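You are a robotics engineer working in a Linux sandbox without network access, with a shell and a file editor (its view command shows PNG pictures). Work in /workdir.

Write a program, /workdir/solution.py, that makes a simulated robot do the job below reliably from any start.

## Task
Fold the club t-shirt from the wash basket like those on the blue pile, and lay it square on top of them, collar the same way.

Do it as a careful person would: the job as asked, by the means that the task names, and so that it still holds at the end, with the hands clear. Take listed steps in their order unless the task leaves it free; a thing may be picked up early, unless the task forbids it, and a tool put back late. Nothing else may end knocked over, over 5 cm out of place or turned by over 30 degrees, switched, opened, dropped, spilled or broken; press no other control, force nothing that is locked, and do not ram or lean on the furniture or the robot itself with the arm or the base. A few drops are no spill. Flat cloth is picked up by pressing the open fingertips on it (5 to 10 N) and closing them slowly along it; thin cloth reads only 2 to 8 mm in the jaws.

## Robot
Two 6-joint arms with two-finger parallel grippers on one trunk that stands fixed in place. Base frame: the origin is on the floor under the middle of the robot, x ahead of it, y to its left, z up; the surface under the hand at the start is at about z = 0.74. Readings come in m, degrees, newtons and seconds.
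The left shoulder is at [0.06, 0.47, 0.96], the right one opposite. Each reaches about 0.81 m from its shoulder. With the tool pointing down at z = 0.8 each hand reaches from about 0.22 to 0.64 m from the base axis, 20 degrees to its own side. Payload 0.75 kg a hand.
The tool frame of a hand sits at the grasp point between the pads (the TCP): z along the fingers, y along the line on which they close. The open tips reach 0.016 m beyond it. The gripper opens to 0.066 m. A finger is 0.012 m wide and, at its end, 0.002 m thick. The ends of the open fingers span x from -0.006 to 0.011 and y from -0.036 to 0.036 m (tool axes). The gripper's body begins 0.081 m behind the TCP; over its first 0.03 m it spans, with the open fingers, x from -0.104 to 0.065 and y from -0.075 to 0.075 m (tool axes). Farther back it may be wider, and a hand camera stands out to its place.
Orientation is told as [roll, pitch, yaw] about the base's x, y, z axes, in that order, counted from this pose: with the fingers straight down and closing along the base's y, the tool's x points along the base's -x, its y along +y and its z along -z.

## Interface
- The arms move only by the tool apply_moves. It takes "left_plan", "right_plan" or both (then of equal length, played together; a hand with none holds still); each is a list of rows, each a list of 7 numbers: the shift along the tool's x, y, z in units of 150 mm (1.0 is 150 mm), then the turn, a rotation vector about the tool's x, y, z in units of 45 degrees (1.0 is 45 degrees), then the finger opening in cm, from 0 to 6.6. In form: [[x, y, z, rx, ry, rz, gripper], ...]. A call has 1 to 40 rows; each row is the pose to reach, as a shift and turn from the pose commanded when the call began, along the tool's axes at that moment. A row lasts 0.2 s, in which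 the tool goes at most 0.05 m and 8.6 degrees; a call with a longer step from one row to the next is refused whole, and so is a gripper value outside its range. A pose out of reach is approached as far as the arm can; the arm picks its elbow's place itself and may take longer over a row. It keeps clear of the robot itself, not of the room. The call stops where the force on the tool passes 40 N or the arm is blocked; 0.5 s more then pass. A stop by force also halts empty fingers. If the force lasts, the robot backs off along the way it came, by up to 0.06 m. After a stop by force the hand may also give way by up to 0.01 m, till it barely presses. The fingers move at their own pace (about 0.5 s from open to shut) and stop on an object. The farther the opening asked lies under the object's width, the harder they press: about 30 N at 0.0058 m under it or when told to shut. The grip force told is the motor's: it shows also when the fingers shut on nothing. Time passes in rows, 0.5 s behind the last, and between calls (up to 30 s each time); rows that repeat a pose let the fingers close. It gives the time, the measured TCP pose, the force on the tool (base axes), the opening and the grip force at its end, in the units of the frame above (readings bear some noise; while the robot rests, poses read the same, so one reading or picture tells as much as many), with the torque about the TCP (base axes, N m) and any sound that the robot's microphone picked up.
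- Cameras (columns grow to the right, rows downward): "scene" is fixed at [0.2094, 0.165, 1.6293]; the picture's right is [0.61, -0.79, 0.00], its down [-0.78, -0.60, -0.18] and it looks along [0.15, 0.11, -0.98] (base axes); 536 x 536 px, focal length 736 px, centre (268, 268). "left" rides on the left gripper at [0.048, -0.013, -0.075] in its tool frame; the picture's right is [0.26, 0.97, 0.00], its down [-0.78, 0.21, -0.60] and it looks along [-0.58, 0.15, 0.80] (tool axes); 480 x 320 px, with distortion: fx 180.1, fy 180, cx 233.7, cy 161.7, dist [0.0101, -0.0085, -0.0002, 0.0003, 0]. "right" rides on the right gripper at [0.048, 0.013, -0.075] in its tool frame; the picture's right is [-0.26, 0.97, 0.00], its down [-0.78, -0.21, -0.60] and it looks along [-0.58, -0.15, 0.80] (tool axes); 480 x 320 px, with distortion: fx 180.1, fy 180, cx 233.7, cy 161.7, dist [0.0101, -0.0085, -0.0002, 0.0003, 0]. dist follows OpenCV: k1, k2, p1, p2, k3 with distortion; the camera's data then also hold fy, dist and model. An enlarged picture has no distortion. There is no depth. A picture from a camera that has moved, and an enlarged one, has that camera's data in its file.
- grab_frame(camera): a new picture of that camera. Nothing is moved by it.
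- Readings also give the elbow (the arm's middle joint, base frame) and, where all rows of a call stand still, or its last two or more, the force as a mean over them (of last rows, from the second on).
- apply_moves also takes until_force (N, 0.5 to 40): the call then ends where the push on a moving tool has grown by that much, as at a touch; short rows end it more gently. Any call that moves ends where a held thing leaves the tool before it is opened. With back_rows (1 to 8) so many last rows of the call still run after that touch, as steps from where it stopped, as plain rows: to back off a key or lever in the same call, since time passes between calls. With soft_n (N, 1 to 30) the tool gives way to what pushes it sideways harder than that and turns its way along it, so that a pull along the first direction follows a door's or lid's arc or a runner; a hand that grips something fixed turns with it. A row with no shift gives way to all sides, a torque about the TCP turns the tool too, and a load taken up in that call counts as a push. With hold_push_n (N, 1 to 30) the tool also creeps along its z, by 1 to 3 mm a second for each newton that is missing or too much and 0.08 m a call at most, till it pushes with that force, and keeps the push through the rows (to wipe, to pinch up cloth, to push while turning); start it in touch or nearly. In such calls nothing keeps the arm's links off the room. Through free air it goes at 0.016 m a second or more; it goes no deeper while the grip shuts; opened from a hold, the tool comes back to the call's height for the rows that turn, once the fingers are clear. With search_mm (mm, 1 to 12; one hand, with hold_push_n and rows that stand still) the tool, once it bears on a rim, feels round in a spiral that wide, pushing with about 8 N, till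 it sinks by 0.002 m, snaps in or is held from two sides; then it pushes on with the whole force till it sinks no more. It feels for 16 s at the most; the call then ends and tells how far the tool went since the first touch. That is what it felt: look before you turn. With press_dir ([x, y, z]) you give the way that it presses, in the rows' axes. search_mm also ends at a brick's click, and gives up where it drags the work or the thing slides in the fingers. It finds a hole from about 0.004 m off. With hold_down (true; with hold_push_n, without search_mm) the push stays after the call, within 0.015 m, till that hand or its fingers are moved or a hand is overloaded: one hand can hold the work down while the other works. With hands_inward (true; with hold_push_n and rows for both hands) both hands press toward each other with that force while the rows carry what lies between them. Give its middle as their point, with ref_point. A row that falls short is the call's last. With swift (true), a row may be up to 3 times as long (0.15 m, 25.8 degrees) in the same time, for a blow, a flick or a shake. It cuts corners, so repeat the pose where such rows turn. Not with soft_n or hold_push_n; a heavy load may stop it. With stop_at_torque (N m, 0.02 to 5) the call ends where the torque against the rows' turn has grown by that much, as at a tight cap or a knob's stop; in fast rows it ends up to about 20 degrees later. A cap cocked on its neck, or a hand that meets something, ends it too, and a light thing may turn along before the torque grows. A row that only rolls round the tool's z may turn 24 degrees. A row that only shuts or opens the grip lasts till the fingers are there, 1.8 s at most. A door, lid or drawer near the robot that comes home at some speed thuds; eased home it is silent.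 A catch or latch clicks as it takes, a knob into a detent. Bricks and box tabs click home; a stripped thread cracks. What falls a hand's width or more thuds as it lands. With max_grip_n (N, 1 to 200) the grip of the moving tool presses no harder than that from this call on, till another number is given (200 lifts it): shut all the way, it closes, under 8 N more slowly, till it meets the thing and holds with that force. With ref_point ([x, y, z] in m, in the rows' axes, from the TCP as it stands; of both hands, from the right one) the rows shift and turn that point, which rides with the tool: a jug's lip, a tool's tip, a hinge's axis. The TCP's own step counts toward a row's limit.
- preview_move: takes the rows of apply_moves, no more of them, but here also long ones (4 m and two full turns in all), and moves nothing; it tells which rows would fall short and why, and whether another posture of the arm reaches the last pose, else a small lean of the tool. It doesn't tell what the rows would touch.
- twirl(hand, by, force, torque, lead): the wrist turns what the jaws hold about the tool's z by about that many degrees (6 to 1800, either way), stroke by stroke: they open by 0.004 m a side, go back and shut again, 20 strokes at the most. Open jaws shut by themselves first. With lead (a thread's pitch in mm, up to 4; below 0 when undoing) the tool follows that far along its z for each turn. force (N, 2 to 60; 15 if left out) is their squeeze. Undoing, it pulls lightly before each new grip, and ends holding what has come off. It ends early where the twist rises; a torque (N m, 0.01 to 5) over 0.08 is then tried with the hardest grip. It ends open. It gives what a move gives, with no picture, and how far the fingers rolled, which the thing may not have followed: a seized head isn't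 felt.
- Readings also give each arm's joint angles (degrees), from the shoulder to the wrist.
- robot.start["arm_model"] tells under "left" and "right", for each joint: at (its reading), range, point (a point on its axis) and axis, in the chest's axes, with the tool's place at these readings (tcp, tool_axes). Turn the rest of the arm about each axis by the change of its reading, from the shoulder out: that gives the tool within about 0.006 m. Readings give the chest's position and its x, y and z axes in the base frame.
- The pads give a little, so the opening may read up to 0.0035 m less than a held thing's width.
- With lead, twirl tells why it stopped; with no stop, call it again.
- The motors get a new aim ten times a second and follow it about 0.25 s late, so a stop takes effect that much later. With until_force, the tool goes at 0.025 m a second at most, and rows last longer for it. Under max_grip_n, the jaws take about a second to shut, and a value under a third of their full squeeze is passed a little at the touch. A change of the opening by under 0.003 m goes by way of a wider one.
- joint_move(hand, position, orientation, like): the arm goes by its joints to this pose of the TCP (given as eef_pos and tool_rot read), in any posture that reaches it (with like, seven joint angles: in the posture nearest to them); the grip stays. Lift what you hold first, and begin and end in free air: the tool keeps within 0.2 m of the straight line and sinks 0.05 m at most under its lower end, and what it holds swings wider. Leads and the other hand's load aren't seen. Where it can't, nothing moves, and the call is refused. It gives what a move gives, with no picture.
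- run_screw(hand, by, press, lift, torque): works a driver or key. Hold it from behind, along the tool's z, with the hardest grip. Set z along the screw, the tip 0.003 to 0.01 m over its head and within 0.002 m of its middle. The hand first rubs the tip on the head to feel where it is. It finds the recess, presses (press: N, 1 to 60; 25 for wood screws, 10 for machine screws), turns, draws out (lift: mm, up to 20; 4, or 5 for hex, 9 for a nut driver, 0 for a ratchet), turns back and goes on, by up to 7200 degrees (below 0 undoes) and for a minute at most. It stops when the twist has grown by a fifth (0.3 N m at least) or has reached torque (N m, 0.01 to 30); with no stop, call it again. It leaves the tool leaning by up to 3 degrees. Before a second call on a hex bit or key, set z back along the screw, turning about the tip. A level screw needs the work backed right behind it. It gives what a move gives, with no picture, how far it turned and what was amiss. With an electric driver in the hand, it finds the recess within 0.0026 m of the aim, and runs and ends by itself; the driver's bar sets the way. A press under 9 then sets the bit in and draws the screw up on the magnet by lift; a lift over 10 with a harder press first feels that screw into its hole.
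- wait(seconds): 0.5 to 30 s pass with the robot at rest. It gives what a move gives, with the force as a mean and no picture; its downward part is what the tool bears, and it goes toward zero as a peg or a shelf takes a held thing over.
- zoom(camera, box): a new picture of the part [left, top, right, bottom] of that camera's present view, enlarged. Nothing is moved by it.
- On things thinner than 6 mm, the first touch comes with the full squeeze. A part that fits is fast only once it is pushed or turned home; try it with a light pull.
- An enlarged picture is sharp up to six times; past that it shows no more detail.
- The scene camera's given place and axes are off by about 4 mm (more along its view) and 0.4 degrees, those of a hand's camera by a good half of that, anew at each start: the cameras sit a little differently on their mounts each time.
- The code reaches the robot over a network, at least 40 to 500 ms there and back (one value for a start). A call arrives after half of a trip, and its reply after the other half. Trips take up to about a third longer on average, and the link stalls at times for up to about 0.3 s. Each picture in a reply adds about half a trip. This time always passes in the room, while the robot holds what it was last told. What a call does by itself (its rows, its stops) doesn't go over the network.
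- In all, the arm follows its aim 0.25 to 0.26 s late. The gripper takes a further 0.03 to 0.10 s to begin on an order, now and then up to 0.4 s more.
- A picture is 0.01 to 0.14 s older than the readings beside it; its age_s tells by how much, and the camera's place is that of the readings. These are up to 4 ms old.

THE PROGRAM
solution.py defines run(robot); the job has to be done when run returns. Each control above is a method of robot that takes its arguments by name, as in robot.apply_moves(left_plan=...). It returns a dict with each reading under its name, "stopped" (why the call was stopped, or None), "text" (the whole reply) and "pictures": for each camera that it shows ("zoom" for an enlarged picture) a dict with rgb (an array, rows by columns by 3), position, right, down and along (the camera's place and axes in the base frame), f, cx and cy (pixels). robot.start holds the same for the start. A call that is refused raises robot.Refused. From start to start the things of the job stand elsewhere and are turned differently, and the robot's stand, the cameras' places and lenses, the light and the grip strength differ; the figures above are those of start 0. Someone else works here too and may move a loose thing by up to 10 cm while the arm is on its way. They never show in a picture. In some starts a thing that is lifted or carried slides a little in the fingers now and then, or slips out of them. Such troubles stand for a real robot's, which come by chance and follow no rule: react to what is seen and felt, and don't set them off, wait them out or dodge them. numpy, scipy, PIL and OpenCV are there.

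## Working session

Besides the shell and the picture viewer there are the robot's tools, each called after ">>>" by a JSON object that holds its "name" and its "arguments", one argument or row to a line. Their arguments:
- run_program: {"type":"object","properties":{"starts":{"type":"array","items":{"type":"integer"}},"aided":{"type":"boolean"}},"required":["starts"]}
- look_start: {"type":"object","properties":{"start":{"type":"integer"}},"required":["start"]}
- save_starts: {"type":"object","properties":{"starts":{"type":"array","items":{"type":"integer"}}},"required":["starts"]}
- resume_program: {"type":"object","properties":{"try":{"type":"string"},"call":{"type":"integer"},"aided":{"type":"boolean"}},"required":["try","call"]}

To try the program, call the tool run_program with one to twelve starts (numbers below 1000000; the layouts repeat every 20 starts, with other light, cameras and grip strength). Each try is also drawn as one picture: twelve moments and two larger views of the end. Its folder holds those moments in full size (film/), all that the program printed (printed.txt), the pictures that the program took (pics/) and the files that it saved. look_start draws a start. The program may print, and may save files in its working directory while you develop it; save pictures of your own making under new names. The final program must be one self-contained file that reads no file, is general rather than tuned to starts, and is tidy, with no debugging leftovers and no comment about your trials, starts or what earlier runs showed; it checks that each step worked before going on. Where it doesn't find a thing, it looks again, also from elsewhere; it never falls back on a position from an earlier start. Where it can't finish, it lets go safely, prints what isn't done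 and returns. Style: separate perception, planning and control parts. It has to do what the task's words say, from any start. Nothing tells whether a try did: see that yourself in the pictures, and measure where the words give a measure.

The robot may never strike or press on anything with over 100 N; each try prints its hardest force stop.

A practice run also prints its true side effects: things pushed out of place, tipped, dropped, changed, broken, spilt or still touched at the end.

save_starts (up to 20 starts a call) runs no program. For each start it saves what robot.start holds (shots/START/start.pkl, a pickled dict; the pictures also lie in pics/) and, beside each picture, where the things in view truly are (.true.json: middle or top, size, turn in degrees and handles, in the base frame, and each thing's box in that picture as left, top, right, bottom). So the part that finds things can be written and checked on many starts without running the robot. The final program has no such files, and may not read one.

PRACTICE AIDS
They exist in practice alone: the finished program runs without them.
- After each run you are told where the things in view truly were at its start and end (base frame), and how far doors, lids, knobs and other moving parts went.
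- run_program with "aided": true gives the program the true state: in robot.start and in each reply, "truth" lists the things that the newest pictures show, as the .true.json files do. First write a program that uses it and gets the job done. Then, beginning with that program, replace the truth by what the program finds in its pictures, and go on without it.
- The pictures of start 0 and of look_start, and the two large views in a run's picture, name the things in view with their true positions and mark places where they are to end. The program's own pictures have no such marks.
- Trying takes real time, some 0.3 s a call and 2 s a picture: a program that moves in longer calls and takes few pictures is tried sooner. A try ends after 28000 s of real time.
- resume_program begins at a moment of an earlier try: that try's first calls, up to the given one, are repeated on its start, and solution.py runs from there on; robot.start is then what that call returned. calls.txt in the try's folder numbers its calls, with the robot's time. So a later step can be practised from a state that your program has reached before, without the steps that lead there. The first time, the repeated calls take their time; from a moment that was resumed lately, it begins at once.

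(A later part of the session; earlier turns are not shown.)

```bash
cd /workdir && cat src/e_job.py
```

```text
# =============================================================================
# The job
# =============================================================================

FLAT, STRIP, PACKET, PILE, STACK = 0.006, 0.012, 0.02, 0.036, 0.056


class Job:
    """Each step looks first, acts on what it sees, and names the step that comes next."""

    MOST_STEPS = 70

    def __init__(self, robot):
        self.hands = Hands(robot)
        self.table = self.plan = self.pile = self.basket = self.basket_home = None
        self.basket_away = False
        self.shirt_xy = None
        self.drawn_out = False
        self.misses = 0

    def run(self):
        step = self.survey
        step = dbg_resume(self) or step  #DBG
        for _ in range(self.MOST_STEPS):
            if dbg_step(self, step): return  #DBG
            try:
                step = step()
                self.misses = 0
            except Setback as setback:
                print(f'{step.__name__}: {setback}'[:100])
                log('SETBACK', setback)  #DBG
                self.misses += 1
                self.let_go()
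            if step is None or self.misses > 8:
                break
        log('END', _dbg.get('clock'))  #DBG

    def let_go(self):
        """Put down whatever is still held, and lift the hands clear."""
        hands = self.hands
        for arm in hands.arms * 2:
            try:
                if arm.holding and arm.p[2] > TABLE_Z + 0.14:
                    low = at((0.4, self.plan.work_y - 0.1), 0.04)
                    other = hands.left if arm is hands.right else hands.right
                    if not other.holding:
                        hands.travel({other: REST[other.hand]})
                    else:
                        low = at(arm.p, 0.04)
                    hands.move({arm: [Pose(low)]})
                if arm.p[2] <= TABLE_Z + 0.14:
                    hands.move({arm: [arm.raised(0.01)]})
                    hands.release([arm], max(arm.told.opening, 4.0))
            except Setback as setback:
                print(f'letting go: {setback}'[:100])

    # --- looking ---

    def look(self, xy=None):
        """A view from high up: of the middle of the table, or of its part about a point."""
        right = self.hands.right
        joints = OVERVIEW_JOINTS if xy is None else lookout_joints(right.kinematics, xy)
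        self.hands.travel({self.hands.left: REST['left'], right: right.kinematics.pose(joints, OPEN)})
        return register(self.hands.view('right'), self.table)

    def views(self, xy):
        """Views to search through, beginning with the best one for a point."""
        overview_first = xy is None or xy[1] > -0.33
        spots = [None, xy] if overview_first else [xy, None]
        for spot in spots + [(0.5, y) for y in (-0.45, -0.75, -0.1)]:
            try:
                yield self.look(spot)
            except Setback as setback:
                print(f'looking: {setback}'[:100])

    def enlarged(self, view, xy):
        closer = self.hands.view('right', view.box_around(xy))
        closer.correction = view.correction
        return closer

    def see_shirt(self, thickness):
        best = None
        for view in self.views(self.shirt_xy):
            for cloth in find_cloths(view, self.table, thickness, self.pile)[:1]:
                closer = self.enlarged(view, cloth.cells[::9])
                cloth = (find_cloths(closer, self.table, thickness, self.pile) + [cloth])[0]
                cloth.view = closer  #DBG
                if best is None or cloth.area > best.area:
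                    best = cloth
                if cloth.hidden_edge < 0.12:
                    self.shirt_xy = cloth.centre
                    return cloth
        if best is None:
            raise Setback('the shirt is not in sight')
        return best

    def see_pile(self, thickness=PILE):
        """Measure the pile: the cloth with an emblem that lies nearest to where it is expected."""
        expected = np.array([0.4, self.table.left - 0.95]) if self.pile is None else self.pile.place.xy

        def found(view):
            cloths = [cloth for cloth in find_cloths(view, self.table, thickness) if cloth.emblem is not None]
            cloth = min(cloths, key=lambda cloth: length(cloth.centre - expected), default=None)
            near = cloth and length(cloth.centre - expected) < (0.4 if self.pile is None else 0.2)
            return cloth if near and cloth.hidden_edge < 0.08 else None

        for view in self.views(expected):
            cloth = found(view)
            if cloth:
                closer = self.enlarged(view, cloth.cells[::9])
                pile = Folded(found(closer) or cloth, self.pile and self.pile.place.yaw)
                show_folded('pile' if thickness == PILE else 'top', closer, pile, self.pile)  #DBG
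                return pile
        raise Setback('the pile is not in sight')

    def see_basket(self):
        for view in self.views(self.basket.xy):
            basket = find_basket(view, self.basket.xy, 0.22)
            show('basket', view, Patch.around(self.basket.xy, 0.32, 0.0025), None, [basket.to_table(basket_rim())] if basket else [], h=0.06)  #DBG
            if basket:
                self.basket = basket
                return view
        raise Setback('the basket is not in sight')

    # --- the basket ---

    def slide_basket(self, goal):
        """Slide the basket by its near wall as far toward the goal as one hand can."""
        hands = self.hands
        hand, route = self.plan.basket_route(self.basket, goal)
        arm = getattr(hands, hand)
        wall = at(self.basket.to_table(Planner.BASKET_WALL), 0.042)
        axes = arm.kinematics.level(wall, self.basket.yaw + (90 if hand == 'right' else -90), 10)
        hands.hover({arm: Pose(wall, axes, 5.0)}, 0.06)
        if not self.basket_away:
            now = find_basket(hands.view('scene'), self.basket.xy) or self.basket
            if length(now.xy - self.basket.xy) > 0.012 or abs(now.yaw - self.basket.yaw) > 6:
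                self.basket = self.basket_home = now
                raise Setback('the basket has been moved')
        lag = arm.lag
        hands.move({arm: [Pose(wall - lag), Pose(opening=SHUT)]}, 0.025)
        if not arm.holding:
            raise Setback("the basket's wall was missed")
        self.basket_away = True
        poses = [Pose(at(place.to_table(Planner.BASKET_WALL), 0.05) - lag,
                      turn(UP, place.yaw - self.basket.yaw) @ axes) for place in [self.basket] + route]
        try:
            hands.move({arm: poses + [Pose(poses[-1].p - 0.008 * UP)]}, 0.035)
        finally:
            self.basket = Place(arm.p[:2], route[-1].yaw).shifted(-Planner.BASKET_WALL[0])
        hands.release([arm], 3.5)

    # --- the steps ---

    def survey(self):
        hands = self.hands
        lookout = lookout_joints(hands.right.kinematics, (0.5, -0.7))
        hands.travel({hands.left: REST['left'], hands.right: hands.right.kinematics.pose(lookout, OPEN)})
        view = hands.view('scene')
        self.table = find_table(view)
        self.plan = Planner(hands.left.kinematics, hands.right.kinematics, self.table)
        heaps = find_cloths(view, self.table, PILE)
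        self.shirt_xy = heaps[0].centre if heaps else np.array([self.table.near + 0.25, self.table.left - 0.25])
        self.basket = find_basket(view, self.shirt_xy)
        if self.basket is None:
            self.basket = Place(self.shirt_xy, 0.0)
            self.see_basket()
        self.basket_home = self.basket
        self.pile = self.see_pile()
        self.pile_home = self.pile.place
        log(self.table)  #DBG
        return self.park_basket

    def park_basket(self):
        if self.basket_away or self.misses:
            self.see_basket()
        if not self.basket_away:
            self.basket_home = self.basket
        if length(self.basket.xy - self.plan.parking.xy) < 0.05:
            self.shirt_xy = self.basket.xy
            return self.spread
        self.slide_basket(self.plan.parking)
        return self.park_basket

    def take_out(self, cloth):
        """Grasp the top of the heap in the basket and draw it out over the table."""
        hands, arm = self.hands, self.hands.right
        xy = self.basket.to_table(np.clip(self.basket.to_own(cloth.centre), -0.05, 0.05))
        top = Pose(at(xy, 0.07), arm.kinematics.level(at(xy, 0.07), 0, 60), 6.0)
        hands.hover({arm: top}, 0.06)
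        for deeper in (0, 0.02, 0.036):
            hands.move({arm: [Pose(top.p - deeper * UP, opening=6.0), Pose(opening=SHUT)]}, 0.025)
            if arm.holding:
                return hands.drag(arm, self.plan.drag_path(0.3, self.pile))
        raise Setback('the shirt in the basket was missed')

    def spread(self):
        """One move toward a shirt that lies flat, front up, with its hem to the left."""
        hands, plan = self.hands, self.plan
        cloth = self.see_shirt(FLAT)
        self.shirt_xy = None
        if np.all(np.abs(self.basket.to_own(cloth.centre)) < BASKET_SIZE / 2):
            self.drawn_out = None
            self.take_out(cloth)
            return self.spread
        lie = read_lie(cloth)
        moves = plan.spreading_moves(lie, self.drawn_out)
        if not moves:
            raise OutOfReach('the shirt is out of reach')
        move = moves[self.misses // 2 % len(moves)]
        show_lie(self, lie, move)  #DBG
        hands.pinch(dict(zip(hands.arms[::-1], move.grips[::-1])), cloth)
        self.drawn_out = False
        if move.name == 'drag':
            hands.drag(hands.right, plan.drag_path(0.5, self.pile))
            self.drawn_out = True
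        elif move.name == 'ends':
            hands.lay(plan.lay_path(hands.span + 0.012, (0.31, 0.31), move.way))
        elif move.name == 'side':
            span = np.clip(0.371, hands.span + 0.012, hands.span + 0.03)
            hands.lay(plan.lay_path(span, (0.31, 0.38), move.way))
        else:
            hands.lay(plan.thirds_path(hands.span + 0.012), 0.03, 4.0, 0.01)
            return self.halve
        return self.spread

    def halve(self):
        hands = self.hands
        strip = Folded(self.see_shirt(STRIP), Planner.STRIP_BEARING)
        show_folded('strip', strip.cloth.view, strip)  #DBG
        if strip.emblem is None or strip.long < 0.39 or abs(strip.wide - self.pile.wide) > 0.04:
            return self.spread
        shifts = hands.pinch(dict(zip(hands.arms, self.plan.half_grips(strip, self.pile))), strip.cloth)
        path = [[pose._replace(p=pose.p + shift) for pose, shift in zip(pair, shifts)]
                for pair in self.plan.half_path(strip, self.pile)]
        for first in (0, 2, 4):
            hands.move_both(path[first:first + 2], 0.03)
        hands.release(hands.arms, 4.0, apart=0.02)
        self.packet_yaw = strip.place.yaw
        return self.stage_packet

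    def see_packet(self):
        packet = Folded(self.see_shirt(PACKET), self.packet_yaw)
        show_folded('packet', packet.cloth.view, packet)  #DBG
        self.packet_yaw = packet.place.yaw
        return packet

    def shove(self, places, behind=0.0):
        self.hands.shove(self.plan.shove_path([place.shifted(-behind) for place in places]))
        self.shirt_xy, self.packet_yaw = places[-1]

    def stage_packet(self):
        packet = self.see_packet()
        if packet.emblem is None:
            return self.spread
        goal = self.plan.staging_place(self.pile, packet)
        turning = np.array([0.47, -0.08])
        self.shove([packet.place, Place(turning, (packet.place.yaw + goal.yaw) / 2),
                    Place(turning + [0.04, 0], goal.yaw), goal], 0.03)
        return self.fetch_pile

    def push_pile(self, goal):
        hand, path, place = self.plan.push_path(self.pile, goal)
        self.hands.push(getattr(self.hands, hand), path)
        self.pile.place = place

    def fetch_pile(self):
        self.pile = self.see_pile()
        if abs(self.pile.place.xy[1] - self.plan.meeting.xy[1]) < 0.03:
            return self.stack
        self.push_pile(self.plan.meeting)
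        return self.fetch_pile

    def stack(self):
        hands = self.hands
        packet = self.see_packet()
        hands.pinch(dict(zip(hands.arms, self.plan.stack_grips(packet))), packet.cloth)
        path = self.plan.stack_path(packet, self.pile, [Pose(arm.p, arm.told.axes) for arm in hands.arms])
        hands.lay(path, 0.03, 3.5, 0.02)
        return self.return_pile

    def return_pile(self):
        self.pile.place = self.see_pile(STACK).place
        if abs(self.pile.place.xy[1] - self.pile_home.xy[1]) < 0.025:
            return self.return_basket
        self.push_pile(self.pile_home)
        return self.return_pile

    def return_basket(self):
        self.see_basket()
        if length(self.basket.xy - self.basket_home.xy) < 0.025 and abs(self.basket.yaw - self.basket_home.yaw) < 12:
            self.basket_away = False
            return None
        self.slide_basket(self.basket_home)
        return self.return_basket


def run(robot):
    Job(robot).run()
```

```bash
cd /workdir && cat src/a_geometry.py src/c_planning.py
```

```text
"""Fold the t-shirt from the wash basket and lay it on the pile.

The basket is slid aside and the shirt is drawn out, spread face up, folded in
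thirds and in half with both hands, and dragged onto the pile; the basket goes
back to its place. The file has five parts: geometry, perception, planning,
control and the job itself.
"""
from dataclasses import dataclass
from typing import NamedTuple

import cv2
import numpy as np
from scipy import ndimage
from scipy.optimize import least_squares
from scipy.spatial import cKDTree
from scipy.spatial.transform import Rotation

# =============================================================================
# Geometry (metres and degrees; heights count from the table top)
# =============================================================================

TABLE_Z = 0.74
UP = np.array([0.0, 0.0, 1.0])
TOOL_DOWN = np.diag([-1.0, 1.0, -1.0])


class Setback(Exception):
    """A step did not work out; the job looks again and carries on from there."""


def length(v):
    return np.linalg.norm(v, axis=-1)


def unit(v):
    v = np.asarray(v, float)
    return v / np.maximum(length(v), 1e-9)[..., None]


def heading(degrees):
    return np.array([np.cos(np.radians(degrees)), np.sin(np.radians(degrees))])


def bearing(v):
    return float(np.degrees(np.arctan2(v[1], v[0])))


def wrap(degrees, period=360):
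    return (degrees + period / 2) % period - period / 2


def at(xy, height):
    return np.array([xy[0], xy[1], TABLE_Z + height])


def turn(axis, degrees):
    return cv2.Rodrigues(unit(axis) * np.radians(degrees))[0]


def pointing(yaw, tilt=0.0):
    """Tool axes with the fingers leaning toward `yaw` and closing square to it."""
    return turn(UP, yaw) @ turn([0, -1, 0], tilt) @ TOOL_DOWN


def angle_between(a, b):
    return np.degrees(np.arccos(np.clip((np.sum(a * b) - 1) / 2, -1, 1)))


class Place(NamedTuple):
    """A point on the table with a direction: own x along it, own y to its left."""
    xy: np.ndarray
    yaw: float

    @property
    def axes(self):
        return np.array([heading(self.yaw), heading(self.yaw + 90)])

    def to_table(self, points):
        return self.xy + np.asarray(points) @ self.axes

    def to_own(self, points):
        return (np.asarray(points) - self.xy) @ self.axes.T

    def mirror(self, points):
        return self.to_table(self.to_own(points) * [1, -1])

    def shifted(self, x, y=0.0):
        return Place(self.to_table([x, y]), self.yaw)
# =============================================================================
# Planning
# =============================================================================

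OPEN, SHUT = 6.6, 0.0


class OutOfReach(Setback):
    pass


class Pose(NamedTuple):
    """Place, axes and finger opening (cm) of a hand; as a goal, None keeps a value."""
    p: np.ndarray = None
    axes: np.ndarray = None
    opening: float = None


class Grip(NamedTuple):
    """Where to pinch: the fingers close square to `yaw`, give or take `slack`."""
    xy: np.ndarray
    yaw: float
    opening: float = 3.6
    slack: int = 40
    tilt: float = 0.0


class Move(NamedTuple):
    """A way to open the shirt further or to fold it: its kind, and the grips from left to right."""
    name: str
    grips: tuple
    way: int = -1


class Kinematics:
    """What one arm can reach."""

    UPPER_ARM, FOREARM, HAND, ELBOW_OFFSET = 0.3059, 0.300, 0.1997, 11.25
    RANGE = np.array([[-175, 175], [-104, 70], [20, 178], [-120, 120], [8, 126], [-175, 175]])
    BODY = np.array([[x, y, z] for z in (-0.08, -0.12)
                     for x, y in ((0, 0.075), (0, -0.075), (-0.104, 0), (0.08, 0.03), (0.08, -0.03))])

    def __init__(self, hand):
        self.shoulder = np.array([0.06, 0.47 if hand == 'left' else -0.47, 0.96])
        self.wall = np.inf

    def azimuth(self, p):
        return bearing(p[:2] - self.shoulder[:2])

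    def radius(self, p):
        return length(p[:2] - self.shoulder[:2])

    def sag(self, p):
        """How far the hand stays under its aim while the arm rises or draws in."""
        return 0.062 * self.radius(p) - 0.008

    def pose(self, q, opening=None):
        waist = turn(UP, q[0])
        upper = waist @ turn([0, 1, 0], q[1] + self.ELBOW_OFFSET)
        fore = waist @ turn([0, 1, 0], q[1] + q[2])
        axes = fore @ turn(UP, q[3]) @ turn([0, 1, 0], q[4]) @ turn(UP, q[5])
        links = self.UPPER_ARM * upper + self.FOREARM * fore + self.HAND * axes
        return Pose(self.shoulder + links @ UP, axes, opening)

    def joints(self, p, axes):
        wrist = p - self.HAND * axes[:, 2] - self.shoulder
        span, a, b = length(wrist), self.UPPER_ARM, self.FOREARM
        if not 0.1 < span < a + b - 0.002:
            return None
        pitch = bearing([wrist[2], length(wrist[:2])])
        upper = pitch - np.degrees(np.arccos((a * a + span ** 2 - b * b) / (2 * a * span)))
        fore = pitch + np.degrees(np.arccos((b * b + span ** 2 - a * a) / (2 * b * span)))
        m = (turn(UP, bearing(wrist)) @ turn([0, 1, 0], fore)).T @ axes
        upper -= self.ELBOW_OFFSET
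        return np.array([bearing(wrist), upper, fore - upper, bearing(m[:2, 2]),
                         bearing([m[2, 2], length(m[:2, 2])]), bearing([-m[2, 0], m[2, 1]])])

    def allows(self, p, axes, spare=3):
        q = self.joints(p, axes)
        return q is not None and np.all(q > self.RANGE[:, 0] + spare * np.array([1, 1, 2, 3, 2, 1])) \
            and np.all(q < self.RANGE[:, 1] - spare * np.array([1, 1, 1, 3, 1, 1]))

    def clear(self, p, axes):
        """Whether the gripper's body keeps off the robot's stand and the wall."""
        x, _, z = (p + self.BODY @ axes.T).T
        return not np.any((x < 0.19) & (z < TABLE_Z + 0.12)) and max(x.max(), p[0]) < self.wall

    def lean(self, p, axes):
        """These axes, leant no more than it takes to reach the point."""
        if self.allows(p, axes):
            return axes
        azimuth = self.azimuth(p)
        tilts = [t for t in range(-40, 150, 3) if self.allows(p, pointing(azimuth, t))]
        if tilts:
            pivot = np.cross(axes[:, 2], pointing(azimuth, np.median(tilts))[:, 2])
            for degrees in range(130):
                if self.allows(p, turn(pivot, degrees) @ axes):
                    return turn(pivot, degrees) @ axes
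        raise OutOfReach(f'{p.round(2)} is out of reach')

    def level(self, p, yaw, slack=0, tilt=0.0):
        """Axes with a level closing line, as near to the yaw and tilt as the reach allows."""
        options = [(d, t) for d in range(-slack, slack + 1, 5) for t in range(-42, 43, 2)]
        for d, t in sorted(options, key=lambda o: 2 * o[0] ** 2 + (o[1] - tilt) ** 2):
            axes = pointing(yaw + d, t)
            if self.allows(p, axes, 6) and self.allows(p + 0.05 * UP, axes, 5) and self.clear(p, axes):
                return axes
        raise OutOfReach(f'{p.round(2)} is out of reach')

    def outward(self, xy, yaw):
        """Of the two yaws with the same closing line, the one that faces away from the shoulder."""
        return self.azimuth(xy) + wrap(yaw - self.azimuth(xy), 180)

    def grip_axes(self, grip):
        return self.level(at(grip.xy, 0.016), grip.yaw, grip.slack, grip.tilt)

    def line(self, start, goal, count):
        """So many poses along the straight line to the goal."""
        p, axes, opening = (old if new is None else new for old, new in zip(start, goal))
        swing = Rotation.from_matrix(start.axes.T @ self.lean(p, axes)).as_rotvec()
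        poses = []
        for share in np.arange(1, count + 1) / count:
            point = start.p + share * (p - start.p)
            turned = start.axes @ cv2.Rodrigues(share * swing)[0]
            poses.append(Pose(point, self.lean(point, turned), opening))
        return poses

    def sweep(self, start, goal, step, degrees):
        """Poses along an even motion of the joints to the goal."""
        first, last = self.joints(start.p, self.lean(*start[:2])), self.joints(*goal[:2])
        opening = start.opening if goal.opening is None else goal.opening
        for count in range(1, 80):
            poses = [self.pose(q, opening) for q in np.linspace(first, last, count + 1)[1:]]
            if coarseness([start] + poses, step, degrees) <= 1:
                return poses
        raise OutOfReach('no smooth way leads there')


def coarseness(poses, step, degrees):
    return max(max(length(b.p - a.p) / step, angle_between(a.axes, b.axes) / degrees)
               for a, b in zip(poses, poses[1:]))


def tip_drop(axes, opening):
    """How far the lowest point of the fingertips lies under the grasp point."""
    tips = [[x, y * opening / 200, 0.016] for x in (-0.006, 0.006) for y in (-1, 1)]
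    return -np.min(tips @ axes[2])


REST = {'left': Pose(at((0.25, 0.60), 0.33), pointing(30), 3.6),
        'right': Pose(at((0.30, -0.45), 0.36), pointing(0), OPEN)}
OVERVIEW_JOINTS = (76, -19, 32, 0, 106, 142)


def lookout_joints(kinematics, xy):
    """Joints that hold the right camera high, seeing across the table between open fingers."""
    return np.clip(kinematics.azimuth(np.array([0.5, xy[1]])) + 13, -35, 55), -14, 32, 0, 97, 163


def both(left_xy, toward, span, left_height, right_height=None, roll=0.0):
    """Poses of two hands that hold cloth between them, `toward` leading from left to right."""
    right_height = left_height if right_height is None else right_height
    right_xy = left_xy + np.sqrt(span ** 2 - (right_height - left_height) ** 2) * heading(toward)
    rolled = turn([*heading(toward), 0], roll)
    return (Pose(at(left_xy, left_height), rolled @ pointing(toward, 15)),
            Pose(at(right_xy, right_height), rolled @ pointing(toward + 180, 15)))


class Planner:
    """Chooses grips and paths from what has been seen; it moves nothing."""

    DRAG_BEARING, LAY_BEARING, STRIP_BEARING = 100, -77, -107
    PILE_HANDOVER_Y = -0.23
    BASKET_WALL = (-BASKET_SIZE[0] / 2 + 0.002, 0.0)

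    def __init__(self, left, right, table):
        self.left, self.right, self.table = left, right, table
        left.wall = right.wall = table.near + 0.59
        self.work_y = min(table.left - 0.03, 0.12)
        self.meeting = Place(np.array([max(table.near + 0.135, 0.35), -0.03]), 0.0)
        self.parking = Place(np.array([table.near + 0.465, -0.62]), 0.0)

    def can_pinch(self, kinematics, grip):
        if grip.xy[0] < self.table.near + 0.015 or grip.xy[1] > self.table.left - 0.012:
            return False
        try:
            kinematics.grip_axes(grip)
        except OutOfReach:
            return False
        return True

    def basket_route(self, basket, goal):
        """The hand that takes the basket's near wall next, and the places it slides it through."""
        handover = Place(np.array([0.43, 0.0]), 0.0)
        lane = Place(np.array([self.parking.xy[0], -0.3]), 0.0)
        is_left, goes_left = (p.to_table(self.BASKET_WALL)[1] > 0.055 for p in (basket, goal))
        if is_left or goes_left and length(basket.xy - handover.xy) < 0.08:
            return 'left', [goal if goes_left else handover]
        end = handover if goes_left else goal
        crosses = (basket.xy[1] - lane.xy[1]) * (end.xy[1] - lane.xy[1]) < 0
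        return 'right', [lane, end] if crosses else [end]

    def grip_pair(self, left_xy, right_xy, opening=3.6, slack=40):
        if left_xy is None or right_xy is None:
            return None
        toward = bearing(right_xy - left_xy)
        grips = Grip(left_xy, toward, opening, slack), Grip(right_xy, toward + 180, opening, slack)
        possible = -170 < toward < -10 and self.can_pinch(self.left, grips[0]) \
            and self.can_pinch(self.right, grips[1])
        return grips if possible else None

    def spreading_moves(self, lie, drawn_out):
        """The moves that can be made on the shirt as it lies, the most promising first."""
        cloth = lie.cloth
        sides = [] if lie.score + 5 * cloth.area < 0.8 or cloth.area < 0.06 else \
            sorted((1, -1), key=lambda side: -(lie.sleeve(side) + lie.flank(side) - lie.folded(side)))
        moves = [Move('fold', self.fold_grips(lie))]
        moves += [Move('side', self.grip_pair(lie.hem_corner(side), lie.free_shoulder(side)),
                       side if lie.face_up else -side) for side in sides]
        moves += [Move('ends', self.grip_pair(lie.hem_corner(side), lie.free_cuff(-side))) for side in sides]
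        if drawn_out:
            first = cloth.tip(heading(self.DRAG_BEARING))
            last = cloth.edge.points[length(cloth.edge.points - first).argmax()]
            if length(last - first) > 0.39:
                moves.append(Move('ends', self.grip_pair(cloth.behind(first), cloth.behind(last))))
        trailing = 35 if drawn_out is False else self.DRAG_BEARING + 180
        points = [lie.hem_corner(side) for side in sides]
        points += [cloth.behind(tip) for tip in cloth.corners(heading(trailing))]
        for xy in (xy for xy in points if xy is not None):
            grip = Grip(xy, self.right.outward(xy, bearing(cloth.inward(xy))), 3.6, slack=60)
            if self.can_pinch(self.right, grip):
                moves.append(Move('drag', (grip,)))
        return [move for move in moves if move.grips]

    def drag_path(self, hanging, pile):
        """From where that much cloth hangs free, down a slope that draws it out on the table."""
        end = np.array([self.table.near + 0.12, min(self.table.left - 0.06, 0.11)])
        starts = np.array([(0.64, -0.39),
                           (self.table.near + 0.2, max(pile.place.xy[1] + 0.21, -0.6))])
        start = starts[length(starts - end).argmax()]
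        end = start + min(length(end - start), hanging / 0.62) * unit(end - start)
        top, bottom = at(start, hanging + 0.08), at(end, 0.03)
        return [Pose(top, self.right.lean(top, pointing(self.right.azimuth(top)))), Pose(top - 0.06 * UP),
                Pose(bottom, self.right.level(bottom, bearing(end - start), 60))]

    def lay_path(self, span, hanging, way):
        """Lift cloth until it hangs free, then lay it out away from the robot (+1) or toward it.

        `hanging` tells how much of it hangs under the left hand and under the right one.
        """
        y, hanging = self.work_y - 0.03, np.array(hanging)
        if way > 0:
            (start, first), (end, last) = (0.22, -90), (0.56, -73)
        else:
            farthest = min(self.table.near + 0.54, 0.73)
            start, first = 0.61, bearing([farthest - 0.61, -span])
            end, last = self.table.near + 0.045, -87
        return [both(np.array([0.41, y]), -80, span, 0.25),
                both(np.array([start + 0.06 * way, y]), first, span, *hanging + 0.07),
                both(np.array([start, y]), first, span, *hanging + 0.025),
                both(np.array([end, y]), last, span, 0.03)]

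    def fold_grips(self, lie):
        """The ends of the near fold line, if the shirt lies front up and flat enough to fold."""
        flat = lie.face_up and lie.spill < 0.05 and lie.collar() > 0.5 and lie.sleeve(-1) > 0.4 \
            and min(lie.shoulder(-1), lie.flank(-1), lie.hem(-1)) > 0.5 and lie.folded(-1) < 0.3
        if not flat:
            return None
        return self.grip_pair(lie.bottom(-1).to_table([HEM_X + 0.018, -0.076]),
                              lie.top.to_table([-0.034, -0.085]), 4.0, slack=15)

    def thirds_path(self, span):
        """Lay the far third down going out, then the middle over it and the near third coming back."""
        end = Place(np.array([0.385, min(self.work_y, 0.06)]), self.STRIP_BEARING)
        stops = [(-0.025, 0.38, 0.40, 0), (-0.015, 0.30, 0.35, 0), (0.27, 0.19, 0.215, 0),
                 (0.19, 0.152, 0.175, 5), (0.10, 0.09, 0.107, 10), (0.0, 0.032, 0.035, 10)]
        return [both(np.array([0.38, 0.02]), self.LAY_BEARING, span, 0.2)] + \
            [both(end.to_table([0, out]), end.yaw, span, *rest) for out, *rest in stops]

    @staticmethod
    def fold_line(strip, pile):
        return strip.neck.shifted(0.007 - pile.long), strip.wide / 2 - 0.019

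    def half_grips(self, strip, pile):
        line, half = self.fold_line(strip, pile)
        return (Grip(line.to_table([0, -half]), line.yaw + 90, 5.0, 60, 25),
                Grip(line.to_table([0, half]), line.yaw + 90, 5.0, 60, -20))

    def half_path(self, strip, pile):
        """Raise the middle of the strip, and draw it over the hem half, which rolls under."""
        line, half = self.fold_line(strip, pile)
        stops = [(0.02, 0.11, 0.11), (0.04, 0.218, 0.201), (-0.02, 0.206, 0.19),
                 (-0.09, 0.167, 0.152), (-0.15, 0.11, 0.096), (-0.195, 0.047, 0.04)]
        return [(Pose(at(line.to_table([x, -half]), left), pointing(line.yaw + 90, 35)),
                 Pose(at(line.to_table([x, half]), right), pointing(line.yaw + 90, -20)))
                for x, left, right in stops]

    def staging_place(self, pile, packet):
        """Where the folded shirt waits for the pile: in line with it, beyond its collar."""
        return self.meeting.shifted((pile.long + packet.long) / 2 + 0.035)

    def push_path(self, pile, goal):
        """The hand that pushes the pile next, its poses at the pile's side, and where the pile gets to."""
        way = 1 if goal.xy[1] > pile.place.xy[1] else -1
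        hand = 'left' if way < 0 and pile.place.xy[1] > self.PILE_HANDOVER_Y + 0.04 else 'right'
        travel = goal.xy - pile.place.xy
        if hand == 'left':
            travel *= min(1, (self.PILE_HANDOVER_Y - pile.place.xy[1]) / travel[1])
        places = [Place(pile.place.xy + share * travel, pile.place.yaw + share * (goal.yaw - pile.place.yaw))
                  for share in np.linspace(0, 1, 2 + int(length(travel) / 0.12))]
        poses = []
        for place in [pile.place.shifted(0, -0.04 * way)] + places + [places[-1].shifted(0, -0.025 * way)]:
            xy = place.to_table([0, -way * (pile.wide / 2 + 0.018)])
            axes = getattr(self, hand).level(at(xy, 0.02), place.yaw - 90, 15, -10 if way > 0 else 26)
            poses.append(Pose(at(xy, tip_drop(axes, OPEN) + 0.006), axes, OPEN))
        return hand, poses, places[-1]

    def shove_path(self, places):
        """Poses of the open right hand that take a thing under its fingertips through the places."""
        options = []
        for first in range(-180, 180, 10):
            try:
                axes = [self.right.level(at(p.xy, 0.02), first + p.yaw - places[0].yaw) for p in places]
            except OutOfReach:
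                continue
            rolls = [self.right.joints(at(p.xy, 0.02), a)[5] for p, a in zip(places, axes)]
            if np.abs(np.diff(rolls)).max() < 150:
                options.append((sum(1 + a[2, 2] for a in axes) + 1e-4 * np.abs(rolls).max(), axes))
        if not options:
            raise OutOfReach('the folded shirt is out of reach')
        axes = min(options, key=lambda option: option[0])[1]
        return [Pose(at(p.xy, tip_drop(a, OPEN)), a, OPEN) for p, a in zip(places, axes)]

    def stack_grips(self, packet):
        """The two corners of the folded edge."""
        corners = [packet.cloth.tip(unit([-1, side]) @ packet.place.axes) for side in (1, -1)]
        sides = [packet.place.to_own(corner)[1] for corner in corners]
        points = packet.place.to_table([[0.024 - packet.long / 2, y - 0.022 * np.sign(y)] for y in sides])
        return tuple(Grip(xy, packet.place.yaw - 65 * side, 3.8, 30, 30) for xy, side in zip(points, (1, -1)))

    def stack_path(self, packet, pile, held):
        """Draw the folded shirt by those corners over the pile's collar and down on its other end."""
        paths = []
        for kinematics, grip, pose in zip((self.left, self.right), self.stack_grips(packet), held):
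            x, y = packet.place.to_own(grip.xy)
            x, y = x - 0.004, y + 0.003 * np.sign(y)
            start = pile.place.to_own(grip.xy)[0]
            stops = [(start - 0.012, 0.088, 1), (pile.long / 2 - 0.03, 0.092, 1),
                     (x + 0.03, 0.088, 1), (x, 0.08, 0.5), (x, 0.07, 0.25)]
            axes = turn(UP, pile.place.yaw - packet.place.yaw) @ pose.axes
            paths.append([])
            for along, height, rising in stops:
                xy = pile.place.to_table([along, y]) + pose.p[:2] - grip.xy
                paths[-1].append(Pose(at(xy, height + rising * kinematics.sag(xy)), axes))
        return list(zip(*paths))
```

```bash
cd /workdir && cat src/d_control.py src/z_debug.py dev/mock2.py
```

```text
# =============================================================================
# Control
# =============================================================================


class Arm:
    """One arm's last readings and the pose it was last told."""

    def __init__(self, hand, reply):
        self.hand, self.kinematics = hand, Kinematics(hand)
        self.read(reply)
        self.told = Pose(self.p + 0.006 * UP, TOOL_DOWN, OPEN)
        self.table_offset = 0.002

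    def read(self, reply):
        self.p = np.array(reply[f'{self.hand}_eef_pos'])
        turned = Rotation.from_euler('xyz', reply[f'{self.hand}_tool_rot'], degrees=True)
        self.axes = turned.as_matrix() @ TOOL_DOWN
        self.gap = reply[f'{self.hand}_finger_gap']
        self.force = np.array(reply[f'{self.hand}_ft_force'])

    @property
    def lag(self):
        return self.p - self.told.p

    @property
    def holding(self):
        return self.told.opening == SHUT and self.gap > 0.0007

    def row(self, pose):
        shift = self.told.axes.T @ (pose.p - self.told.p) / 0.15
        swing = Rotation.from_matrix(self.told.axes.T @ pose.axes).as_rotvec(degrees=True) / 45
        return [float(value) for value in (*shift, *swing, pose.opening)]

    def raised(self, height, xy=(0, 0)):
        return Pose(self.told.p + [*xy, height])


class Hands:
    """Moves the arms, takes the pictures, and checks each grip."""

    def __init__(self, robot):
        self.robot = robot
        self.left, self.right = Arm('left', robot.start), Arm('right', robot.start)
        self.arms = self.left, self.right

    @property
    def span(self):
        return length((self.left.p - self.right.p)[:2])

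    def play(self, paths, swift=False):
        """Run one pose a row for each arm. A call that ends early is a setback."""
        count = max(len(path) for path in paths.values())
        paths = {arm: path + path[-1:] * (count - len(path)) for arm, path in paths.items()}
        for first in range(0, count, 40):
            chunks = {arm: path[first:first + 40] for arm, path in paths.items()}
            plans = {f'{arm.hand}_plan': [arm.row(pose) for pose in chunk] for arm, chunk in chunks.items()}
            t0 = _time.time()  #DBG
            try:
                reply = self.robot.apply_moves(swift=swift, **plans)
            except self.robot.Refused as refusal:
                raise Setback(f'a move was refused: {refusal}') from refusal
            trouble = reply['stopped'] or 'out of reach' in reply['text'] and 'a pose was out of reach'
            for arm in self.arms:
                arm.read(reply)
            for arm, chunk in chunks.items():
                opening = SHUT if arm.gap < 0.012 else min(100 * arm.gap, OPEN)
                arm.told = Pose(arm.p, arm.axes, opening) if trouble else chunk[-1]
                log(f"  {reply['clock']:.1f} {arm.hand[0]} {chunk[-1].p} e{((arm.p - chunk[-1].p) * 1000).round().astype(int)} F{arm.force.round().astype(int)} tilt {np.degrees(np.arccos(-arm.told.axes[2, 2].clip(-1, 1))):.0f} gap {arm.gap * 1000:.1f} q{np.delete(reply[arm.hand + '_joint angles'], 2).round().astype(int)} t{_time.time() - t0:.0f}")  #DBG
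            _dbg['clock'] = reply['clock']; _dbg['calls'] = _dbg.get('calls', 0) + 1  #DBG
            if trouble: log('TEXT', [l for l in reply['text'].splitlines() if not l.startswith(('left_', 'right_', 'chest', 'clock', 'truth'))])  #DBG
            if trouble:
                raise Setback(trouble)

    def move(self, goals, step=0.04):
        """Go in straight lines through the goals, of which each arm has the same number."""
        paths = {arm: [arm.told] for arm in goals}
        for leg in zip(*goals.values()):
            count = 1
            while True:
                lines = {arm: arm.kinematics.line(paths[arm][-1], goal, count)
                         for arm, goal in zip(goals, leg)}
                excess = max(coarseness(paths[arm][-1:] + lines[arm], step, 8.0) for arm in goals)
                if excess <= 1:
                    break
                if count > 60:
                    raise OutOfReach('no smooth way leads there')
                count = max(count + 1, int(count * excess))
            for arm in goals:
                paths[arm] += lines[arm]
        self.play({arm: path[1:] for arm, path in paths.items()})

    def move_both(self, pairs, step=0.04):
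        self.move(dict(zip(self.arms, zip(*pairs))), step)

    def travel(self, goals):
        """Take empty hands quickly through free air, drawn in on the way where need be."""
        paths = {}
        for arm, goal in goals.items():
            kinematics = arm.kinematics
            goal = goal._replace(axes=kinematics.lean(goal.p, goal.axes))
            if coarseness([arm.told, goal], 0.002, 0.5) < 1 and goal.opening == arm.told.opening:
                continue
            path = kinematics.sweep(arm.told, goal, 0.10, 18)
            floor = min(arm.told.p[2], goal.p[2], TABLE_Z + 0.16) - 0.015
            if any(pose.p[2] < floor or not kinematics.clear(*pose[:2]) for pose in path[:-1]):
                q = kinematics.joints(*path[len(path) // 2][:2])
                via = kinematics.pose((q[0], -5, 95, 0, 90, q[5]), goal.opening)
                path = kinematics.sweep(arm.told, via, 0.10, 18) + kinematics.sweep(via, goal, 0.10, 18)
            paths[arm] = path
        if paths:
            self.play(paths, swift=True)

    def view(self, camera, box=None):
        reply = self.robot.grab_frame(camera=camera) if box is None else self.robot.zoom(camera=camera, box=box)
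        picture = reply['pictures'][camera if box is None else 'zoom']
        note_truth(reply)  #DBG
        if camera == 'scene':
            return View(picture)
        return View(picture, camera, getattr(self, camera).told.opening)

    def hover(self, spots, above):
        """Bring each hand to that height over its spot, coming down last so that it lags little."""
        self.travel({arm: spot._replace(p=spot.p + (above + 0.07) * UP) for arm, spot in spots.items()})
        self.move({arm: [spot._replace(p=spot.p + above * UP)] for arm, spot in spots.items()})

    def press(self, points):
        """Lower the hovering hands onto the points until the fingertips bear lightly on what is there."""
        sag = {arm: arm.lag[2] for arm in points}

        def over(arm, height):
            return Pose(points[arm] - [*arm.lag[:2], sag[arm]] + height * UP)

        self.move({arm: [over(arm, arm.p[2] - p[2]), over(arm, 0.016)] for arm, p in points.items()}, 0.03)
        free = {arm: arm.force[2] for arm in points}
        self.move({arm: [over(arm, arm.table_offset - 0.002)] for arm in points}, 0.012)
        for _ in range(8):
            light = [arm for arm in points if arm.force[2] - free[arm] < 3.5]
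            if not light:
                break
            self.move({arm: [arm.raised(-0.0028)] for arm in light})
        else:
            raise Setback('the fingers met nothing')
        hard = {arm: arm.force[2] - free[arm] - 6 for arm in points if arm.force[2] - free[arm] > 9}
        if hard:
            self.move({arm: [arm.raised(excess / 2500)] for arm, excess in hard.items()})

    def pinch(self, grips, cloth):
        """Pinch up cloth at the grips, each corrected by a close look from the hand itself."""
        spots = {}
        for arm, grip in grips.items():
            axes = arm.kinematics.grip_axes(grip)
            spots[arm] = Pose(at(grip.xy, tip_drop(axes, grip.opening)), axes, grip.opening)
        self.hover(spots, 0.035 + cloth.cover.thickness)
        points = {}
        for arm, grip in grips.items():
            shift, misfit = shift_seen(self.view(arm.hand), cloth, grip.xy)
            log('shift', arm.hand, shift, round(float(misfit), 3))  #DBG
            if misfit > 0.2:
                raise Setback('the shirt is not where it was seen')
            points[arm] = spots[arm].p + [*shift, 0]
        self.press(points)
        self.move({arm: [Pose(opening=SHUT)] for arm in grips})
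        for arm in grips:
            arm.table_offset = np.clip(arm.p[2] - points[arm][2], -0.006, 0.008)
        if not all(arm.holding for arm in grips):
            raise Setback('a pinch came up empty')
        return [points[arm] - spots[arm].p for arm in grips]

    def release(self, arms, opening=5.0, apart=0.0):
        """Open the hands and lift them off, two hands drawing apart as they rise."""
        away = apart * unit((self.left.told.p - self.right.told.p)[:2])
        self.move({arm: [Pose(opening=opening), arm.raised(0.12, away if arm is self.left else -away)]
                   for arm in arms})

    def drag(self, arm, path):
        """Hang what the hand holds at the head of the path and draw it out along the rest."""
        if arm.told.p[2] < TABLE_Z + 0.25:
            self.move({arm: [Pose(at(arm.told.p, 0.25))]}, 0.048)
        self.play({arm: arm.kinematics.sweep(arm.told, path[0], 0.048, 8.3)})
        self.move({arm: path[1:]}, 0.045)
        self.release([arm], 6.0)

    def lay(self, path, step=0.04, opening=5.0, apart=0.03):
        """Hang what both hands hold at the head of the path and lay it down along the rest."""
        self.move_both(path[:2])
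        self.move_both(path[2:], step)
        self.release(self.arms, opening, apart)

    def push(self, arm, path):
        """Set the open hand down at the head of the path and run it along just over the table."""
        self.hover({arm: path[0]}, 0.07)
        offset = arm.table_offset * UP - arm.lag
        self.move({arm: [path[0]._replace(p=path[0].p + offset)]}, 0.025)
        if arm.lag[2] > 0.018:
            raise Setback('the fingers came down on something')
        self.move({arm: [pose._replace(p=pose.p + offset) for pose in path[1:]]}, 0.025)
        self.move({arm: [arm.raised(0.13)]})

    def shove(self, path):
        """Press the open right hand on a thing at the head of the path and slide it along."""
        arm = self.right
        self.hover({arm: path[0]}, 0.05)
        self.press({arm: path[0].p + 0.006 * UP})
        offset = arm.told.p - path[0].p
        self.move({arm: [pose._replace(p=pose.p + offset) for pose in path[1:]]}, 0.03)
        self.move({arm: [arm.raised(0.11)]})
import time as _time
_dbg = {'file': None, 'n': 0}
np.set_printoptions(precision=3, suppress=True, linewidth=250, legacy='1.25')
def log(*a):
    if _dbg['file'] is None: _dbg['file'] = open('log.txt', 'w')
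    print(*a, file=_dbg['file'], flush=True)
def lie_text(l):
    f = lambda g: f'{g(-1):.1f}/{g(1):.1f}'
    return f'sc {l.score:.2f}={l.parts[0]:.2f}-{l.parts[1]:.2f} sp {l.spill:.2f} yaw {l.place.yaw:.0f} up {int(l.face_up)} A {l.cloth.area:.3f}|co {l.collar():.1f} sh {f(l.shoulder)} sl {f(l.sleeve)}|fl {f(l.flank)} he {f(l.hem)}'
def draw(view, patch, cloth=None, shapes=(), marks=(), text='', h=0.004):
    c, seen = view.top(patch, h)
    im = np.ascontiguousarray((215 * np.clip(c, 0, 1.2) ** 0.8 * (0.45 + 0.55 * seen[..., None])).clip(0, 255).astype(np.uint8)[::-1, ::-1])
    px = lambda p: (int(round(im.shape[1] - 1 - (p[1] - patch.low[1]) / patch.cell)), int(round(im.shape[0] - 1 - (p[0] - patch.low[0]) / patch.cell)))
    if cloth is not None:
        for p in cloth.edge.points: cv2.circle(im, px(p), 0, (0, 255, 0), -1)
    for s in shapes:
        for p in s: cv2.circle(im, px(p), 1, (255, 0, 0), -1)
    for k, p in enumerate(marks): cv2.circle(im, px(p), 4, ((255, 255, 0), (255, 0, 255))[k % 2], 2)
    for k, t in enumerate(text.split('|')):
        cv2.putText(im, t, (2, 11 + 12 * k), 0, 0.38, (255, 255, 255), 3); cv2.putText(im, t, (2, 11 + 12 * k), 0, 0.38, (0, 0, 0), 1)
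    return im
def show(name, *a, **k):
    _dbg['n'] += 1
    cv2.imwrite(f"d{_dbg['n']:03d}_{name}.png", draw(*a, **k)[..., ::-1])
WORK = Patch((0.17, -0.52), (0.77, 0.18), 0.0025)
import pickle as _pickle, os as _os, copy as _copy
def note_truth(reply):
    for t in reply.get('truth') or []:
        if t['name'].startswith('blue club'): _dbg['truth'] = t
def truth_text():
    t = _dbg.get('truth')
    return f"TRUE {t['own_corners']} neck {t['neck']} top {t['top_z']}" if t else ''
def label_truth(im, patch):
    t = _dbg.get('truth')
    if t:
        for n, p in zip(('H0', 'H1', 'S2', 'S3', 'N'), t['own_corners'] + [t['neck']]):
            q = (int(im.shape[1] - 1 - (p[1] - patch.low[1]) / patch.cell), int(im.shape[0] - 1 - (p[0] - patch.low[0]) / patch.cell))
            cv2.circle(im, q, 2, (0, 0, 0), -1); cv2.putText(im, n, (q[0] + 3, q[1] - 2), 0, 0.36, (0, 0, 0), 1)
def show(name, view, patch, *a, **k):
    _dbg['n'] += 1
    im = draw(view, patch, *a, **k)
    if name not in ('close', 'basket', 'pile'): label_truth(im, patch)
    cv2.imwrite(f"d{_dbg['n']:03d}_{name}.png", im[..., ::-1])
def dump(name, view, table):
    d = dict(view.__dict__); d['colour'] = np.float16(d['colour'])
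    _pickle.dump(dict(view=d, table=table.__dict__, truth=_dbg.get('truth')), open(f"d{_dbg['n']:03d}_{name}.pkl", 'wb'))
def show_lie(job, lie, move):
    act = move.name.upper() + (f'{move.way:+d}' if move.name == 'side' else '')
    log('LIE', act, lie_text(lie), truth_text())
    show('lie', lie.cloth.view, WORK, None, [lie.outline.points[::2]], [g.xy for g in move.grips], f'|{act} {lie.score:.2f} A {lie.cloth.area:.3f} up {int(lie.face_up)}')
    dump('lie', lie.cloth.view, job.table)
def show_folded(name, view, f, other=None):
    text = f'|{name} {f.place.xy} {f.place.yaw:.1f}|L {f.long:.3f} W {f.wide:.3f} b {f.bulge:.3f} d {f.dent:.3f}|em {f.emblem}'
    log('FOLDED', text, truth_text() if name != 'pile' else '')
    r = 0.26 if name == 'strip' else 0.182
    show(name, view, Patch(f.place.xy - [r, r * 16 / 13], f.place.xy + [r - 1e-6, r * 16 / 13 - 1e-6], r / 130), f.cloth, [f.ring] + ([other.ring] if other else []), [], text, f.cloth.cover.thickness)
    dump(name, view, _dbg['job'].table)
STOP_BEFORE = @STOP@
MAX_CLOCK = @CLOCK@
RESUME = @RESUME@
def _plain(v):
    if isinstance(v, Place): return ('Place', v.xy, v.yaw)
    if isinstance(v, Table): return ('Table', dict(v.__dict__))
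    if isinstance(v, Folded): return ('Folded', {k: _plain(x) for k, x in v.__dict__.items() if k != 'cloth'})
    return v
def _unplain(v):
    if isinstance(v, tuple) and v and isinstance(v[0], str):
        if v[0] == 'Place': return Place(*v[1:])
        if v[0] == 'Table': return Table(**v[1])
        if v[0] == 'Folded':
            f = Folded.__new__(Folded); f.__dict__.update({k: _unplain(x) for k, x in v[1].items()}); return f
    return v
def dbg_step(job, step):
    clock = _dbg.get('clock', 0); _dbg['job'] = job
    log(f'STEP {step.__name__} at {clock}')
    st = {k: _plain(v) for k, v in job.__dict__.items() if k not in ('hands', 'plan')}
    _dbg.setdefault('states', []).append((clock, step.__name__, st, [(tuple(a.told), a.table_offset) for a in job.hands.arms]))
    _pickle.dump(_dbg['states'], open('states.pkl', 'wb'))
    return step.__name__ in STOP_BEFORE or clock > MAX_CLOCK
def dbg_resume(job):
    if not RESUME: return None
    clock = job.hands.robot.start['clock']
    c, name, st, arms = min(_pickle.load(open(RESUME + '/states.pkl', 'rb')), key=lambda s: abs(s[0] - clock))
    log('resumed', clock, c, name); _dbg['clock'] = clock
    job.__dict__.update({k: _unplain(v) for k, v in st.items()})
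    for a, (told, off) in zip(job.hands.arms, arms): a.told, a.table_offset = Pose(*told), off
    job.plan = Planner(job.hands.left.kinematics, job.hands.right.kinematics, job.table)
    return getattr(job, name)
"""Offline dry run of solution.py with a scripted cloth and a flat renderer: mock2.py layout..."""
import sys, os, pickle, json, runpy, glob, traceback
sys.path.insert(0, '/workdir/dev')
from kin import *
S = runpy.run_path('/workdir/solution.py'); Place = S['Place']; A = np.array
TABS={0:(.23,.39),1:(.18,.34),2:(.23,.09),3:(.18,.14),4:(.18,.19),5:(.18,.24),6:(.23,.14),7:(.23,.09),8:(.18,.34),9:(.18,.24),10:(.23,.29),11:(.18,.14),12:(.23,.09),13:(.23,.14),14:(.18,.19),15:(.23,.09),16:(.18,.34),17:(.18,.34),18:(.23,.09),19:(.23,.29)}
class Mock:
    class Refused(Exception): pass
    def __init__(s, n):
        s.start = pickle.load(open(f'/workdir/shots/{n}/start.pkl', 'rb')); s.near, s.end = TABS[n]
        b = [t for t in json.load(open(f'/workdir/shots/{n}/pics/000_scene.true.json'))['things'] if 'wash' in t['name']][0]
        s.basket = Place(A(b['centre'][:2]), b['yaw'] + 90); s.home = s.basket
        s.c = {h: [A(s.start[h + '_eef_pos']) + [0, 0, .006], TOOL_DOWN.copy(), 6.6] for h in ('left', 'right')}; s.t = 0; s.k = 0; s.onb = {}
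        dy = min(s.end - .03, .12) - .06; sh = S['SHIRT_CORNERS']; fo = S['folded_outline']
        s.pile = Place(A([s.near + .203 + .1, s.end - .98]), 1)
        s.states = [None, (A([(0.4,-.05),(.28,-.1),(.33,-.25),(.39,-.33),(.55,-.27)]), Place(A([0,dy]),0), 0), (A([(.35,.02),(.33,-.2),(.4,-.46),(.52,-.43),(.46,-.2)]), Place(A([0,dy]),0), 0),
            (A([p for p in sh if p[0] > -.2 or p[1] > 0]), Place(A([.583, -.307+dy]), -21), 1), (sh, Place(A([.56, -.396+dy]), -69), 1),
            (fo(.435, .18).points, Place(A([.348, -.359]), -107), 1), (fo(.235, .19).points, Place(A([.424, -.13]), -107), 1), (fo(.235, .19).points, s.pile, 1)]
    def reply(s):
        r = dict(s.start); r['clock'] = s.t; r['text'] = ''
        for h, (p, R, g) in s.c.items():
            r[h + '_eef_pos'] = p; r[h + '_tool_rot'] = to_rpy(R); r[h + '_finger_gap'] = max(g / 100, 0.003); r[h + '_ft_force'] = [0, 0, max(0, 2200 * (.759 - p[2]))]
        return r
    def apply_moves(s, left_plan=None, right_plan=None, swift=False, **kw):
        adv = False
        for h, pl in (('left', left_plan), ('right', right_plan)):
            if pl is None: continue
            assert len(pl) <= 40
            p0, R0, g = s.c[h]; a = A([[0] * 7] + pl); k = 3 if swift else 1
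            assert np.linalg.norm(np.diff(a[:, :3], axis=0), axis=1).max() * .15 <= .05 * k, 'step'
            rs = Rot.from_rotvec(a[:, 3:6] * 45, degrees=True)
            assert np.degrees((rs[:-1].inv() * rs[1:]).magnitude()).max() <= 8.6 * k, 'turn'
            for i in range(1, len(a)):
                p, R, g = s.c[h]; q, Q, o = p0 + R0 @ a[i, :3] * .15, R0 @ rs[i].as_matrix(), a[i, 6]; assert 0 <= o <= 6.6
                assert margin(ik(h, q, Q)) > 0, ('reach', h, q)
                d = np.degrees(np.arctan2(Q[1, 1], Q[0, 1]) - np.arctan2(R[1, 1], R[0, 1]))
                carry = lambda P: Place(Place(q[:2], d).to_table(P.xy - p[:2]), S['wrap'](P.yaw + d))
                if g > 0 and o == 0: s.onb[h] = p[2] > .77 and np.linalg.norm(s.basket.to_table([-.115, 0]) - q[:2]) < .03
                if g == 0 and s.onb.get(h): s.basket = carry(s.basket)
                if g == 0 and o > 0 and not s.onb.get(h): adv = True
                if g == o == 6.6 and p[2] < .77 and s.k == 6: s.states[6] = (s.states[6][0], carry(s.states[6][1]), 1)
                s.c[h] = [q, Q, o]
            n = len(pl)
        s.k = min(s.k + adv, 7); s.t += .2 * n + .7
        return s.reply()
    def render(s, c, W, H):
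        u, v = np.meshgrid(np.arange(W) + .5, np.arange(H) + .5)
        d = (u - c['cx'])[..., None] / c['f'] * c['right'] + (v - c['cy'])[..., None] / c['f'] * c['down'] + c['along']
        im = np.zeros((H, W, 3), np.uint8); im[:] = 50
        def paint(poly, h, col, w=0):
            xy = c['position'][:2] + d[..., :2] * ((.74 + h - c['position'][2]) / np.minimum(d[..., 2:], -1e-3))
            m = np.zeros((2200, 1200), np.uint8); P = np.int32((A(poly) + [0, 1.4]) * 1000)
            cv2.polylines(m, [P], True, 255, w) if w else cv2.fillPoly(m, [P], 255)
            im[cv2.remap(m, np.float32(((xy + [0, 1.4]) * 1000).clip(-9e3, 9e3)), None, 0) > 0] = col
        paint([(s.near, s.end), (s.near + .6, s.end), (s.near + .6, s.end - 1.2), (s.near, s.end - 1.2)], 0, (205, 195, 165))
        paint(s.basket.to_table(S['basket_rim']()), .06, (160, 150, 130)); paint(s.basket.to_table(S['basket_rim']()), .06, (235, 225, 200), 9)
        circ = A([S['heading'](a) for a in range(0, 360, 20)])
        def shirt(poly, P, logo, h):
            paint(P.to_table(poly), 0.003, (60, 90, 125)); paint(P.to_table(poly), h, (60, 90, 125))
            if logo: paint(P.to_table(S['EMBLEM'] + .036 * circ), h, (220, 210, 180)); paint(P.to_table(S['EMBLEM'] + [.014, .05] * circ), h, (200, 50, 45))
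        shirt(S['folded_outline'](.229, .189).points, s.pile, 1, .04)
        shirt(*(s.states[s.k] or (.08 * circ, s.basket, 0)), (.06, .02, .02, .005, .005, .012, .02, .06)[s.k])
        return dict(c, rgb=cv2.GaussianBlur(im, (0, 0), .8))
    def cam(s, camera):
        if camera == 'scene': return {k: v for k, v in s.start['pictures']['scene'].items()}, 536, 536
        p, R, g = s.c[camera]; y = 1 if camera == 'right' else -1
        return dict(position=p + R @ [.048, .013 * y, -.075], right=R @ [-.256 * y, .967, 0], down=R @ [-.776, -.206 * y, -.596], along=R @ [-.576, -.153 * y, .803], f=180, cx=233.7, cy=161.7), 480, 320
    def grab_frame(s, camera): return dict(s.reply(), pictures={camera: s.render(*s.cam(camera))})
    def zoom(s, camera, box):
        c, W, H = s.cam(camera); assert 0 <= box[0] < box[2] <= W and 0 <= box[1] < box[3] <= H; k = W / (box[2] - box[0])
        return dict(s.reply(), pictures={'zoom': s.render(dict(c, f=c['f'] * k, cx=(c['cx'] - box[0]) * k, cy=(c['cy'] - box[1]) * k), W, H)})
    def wait(s, **k): return s.reply()
for n in sys.argv[1:]:
    d = f'/tmp/mock{n}'; os.makedirs(d, exist_ok=True); os.chdir(d); [os.remove(f) for f in glob.glob('*')]
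    m = Mock(int(n))
    try: runpy.run_path('/workdir/solution.py')['run'](m); print(n, 'state', m.k, 'time', round(m.t), 'basket', (m.basket.xy - m.home.xy).round(3))
    except Exception: print(n, traceback.format_exc()[-900:])
```

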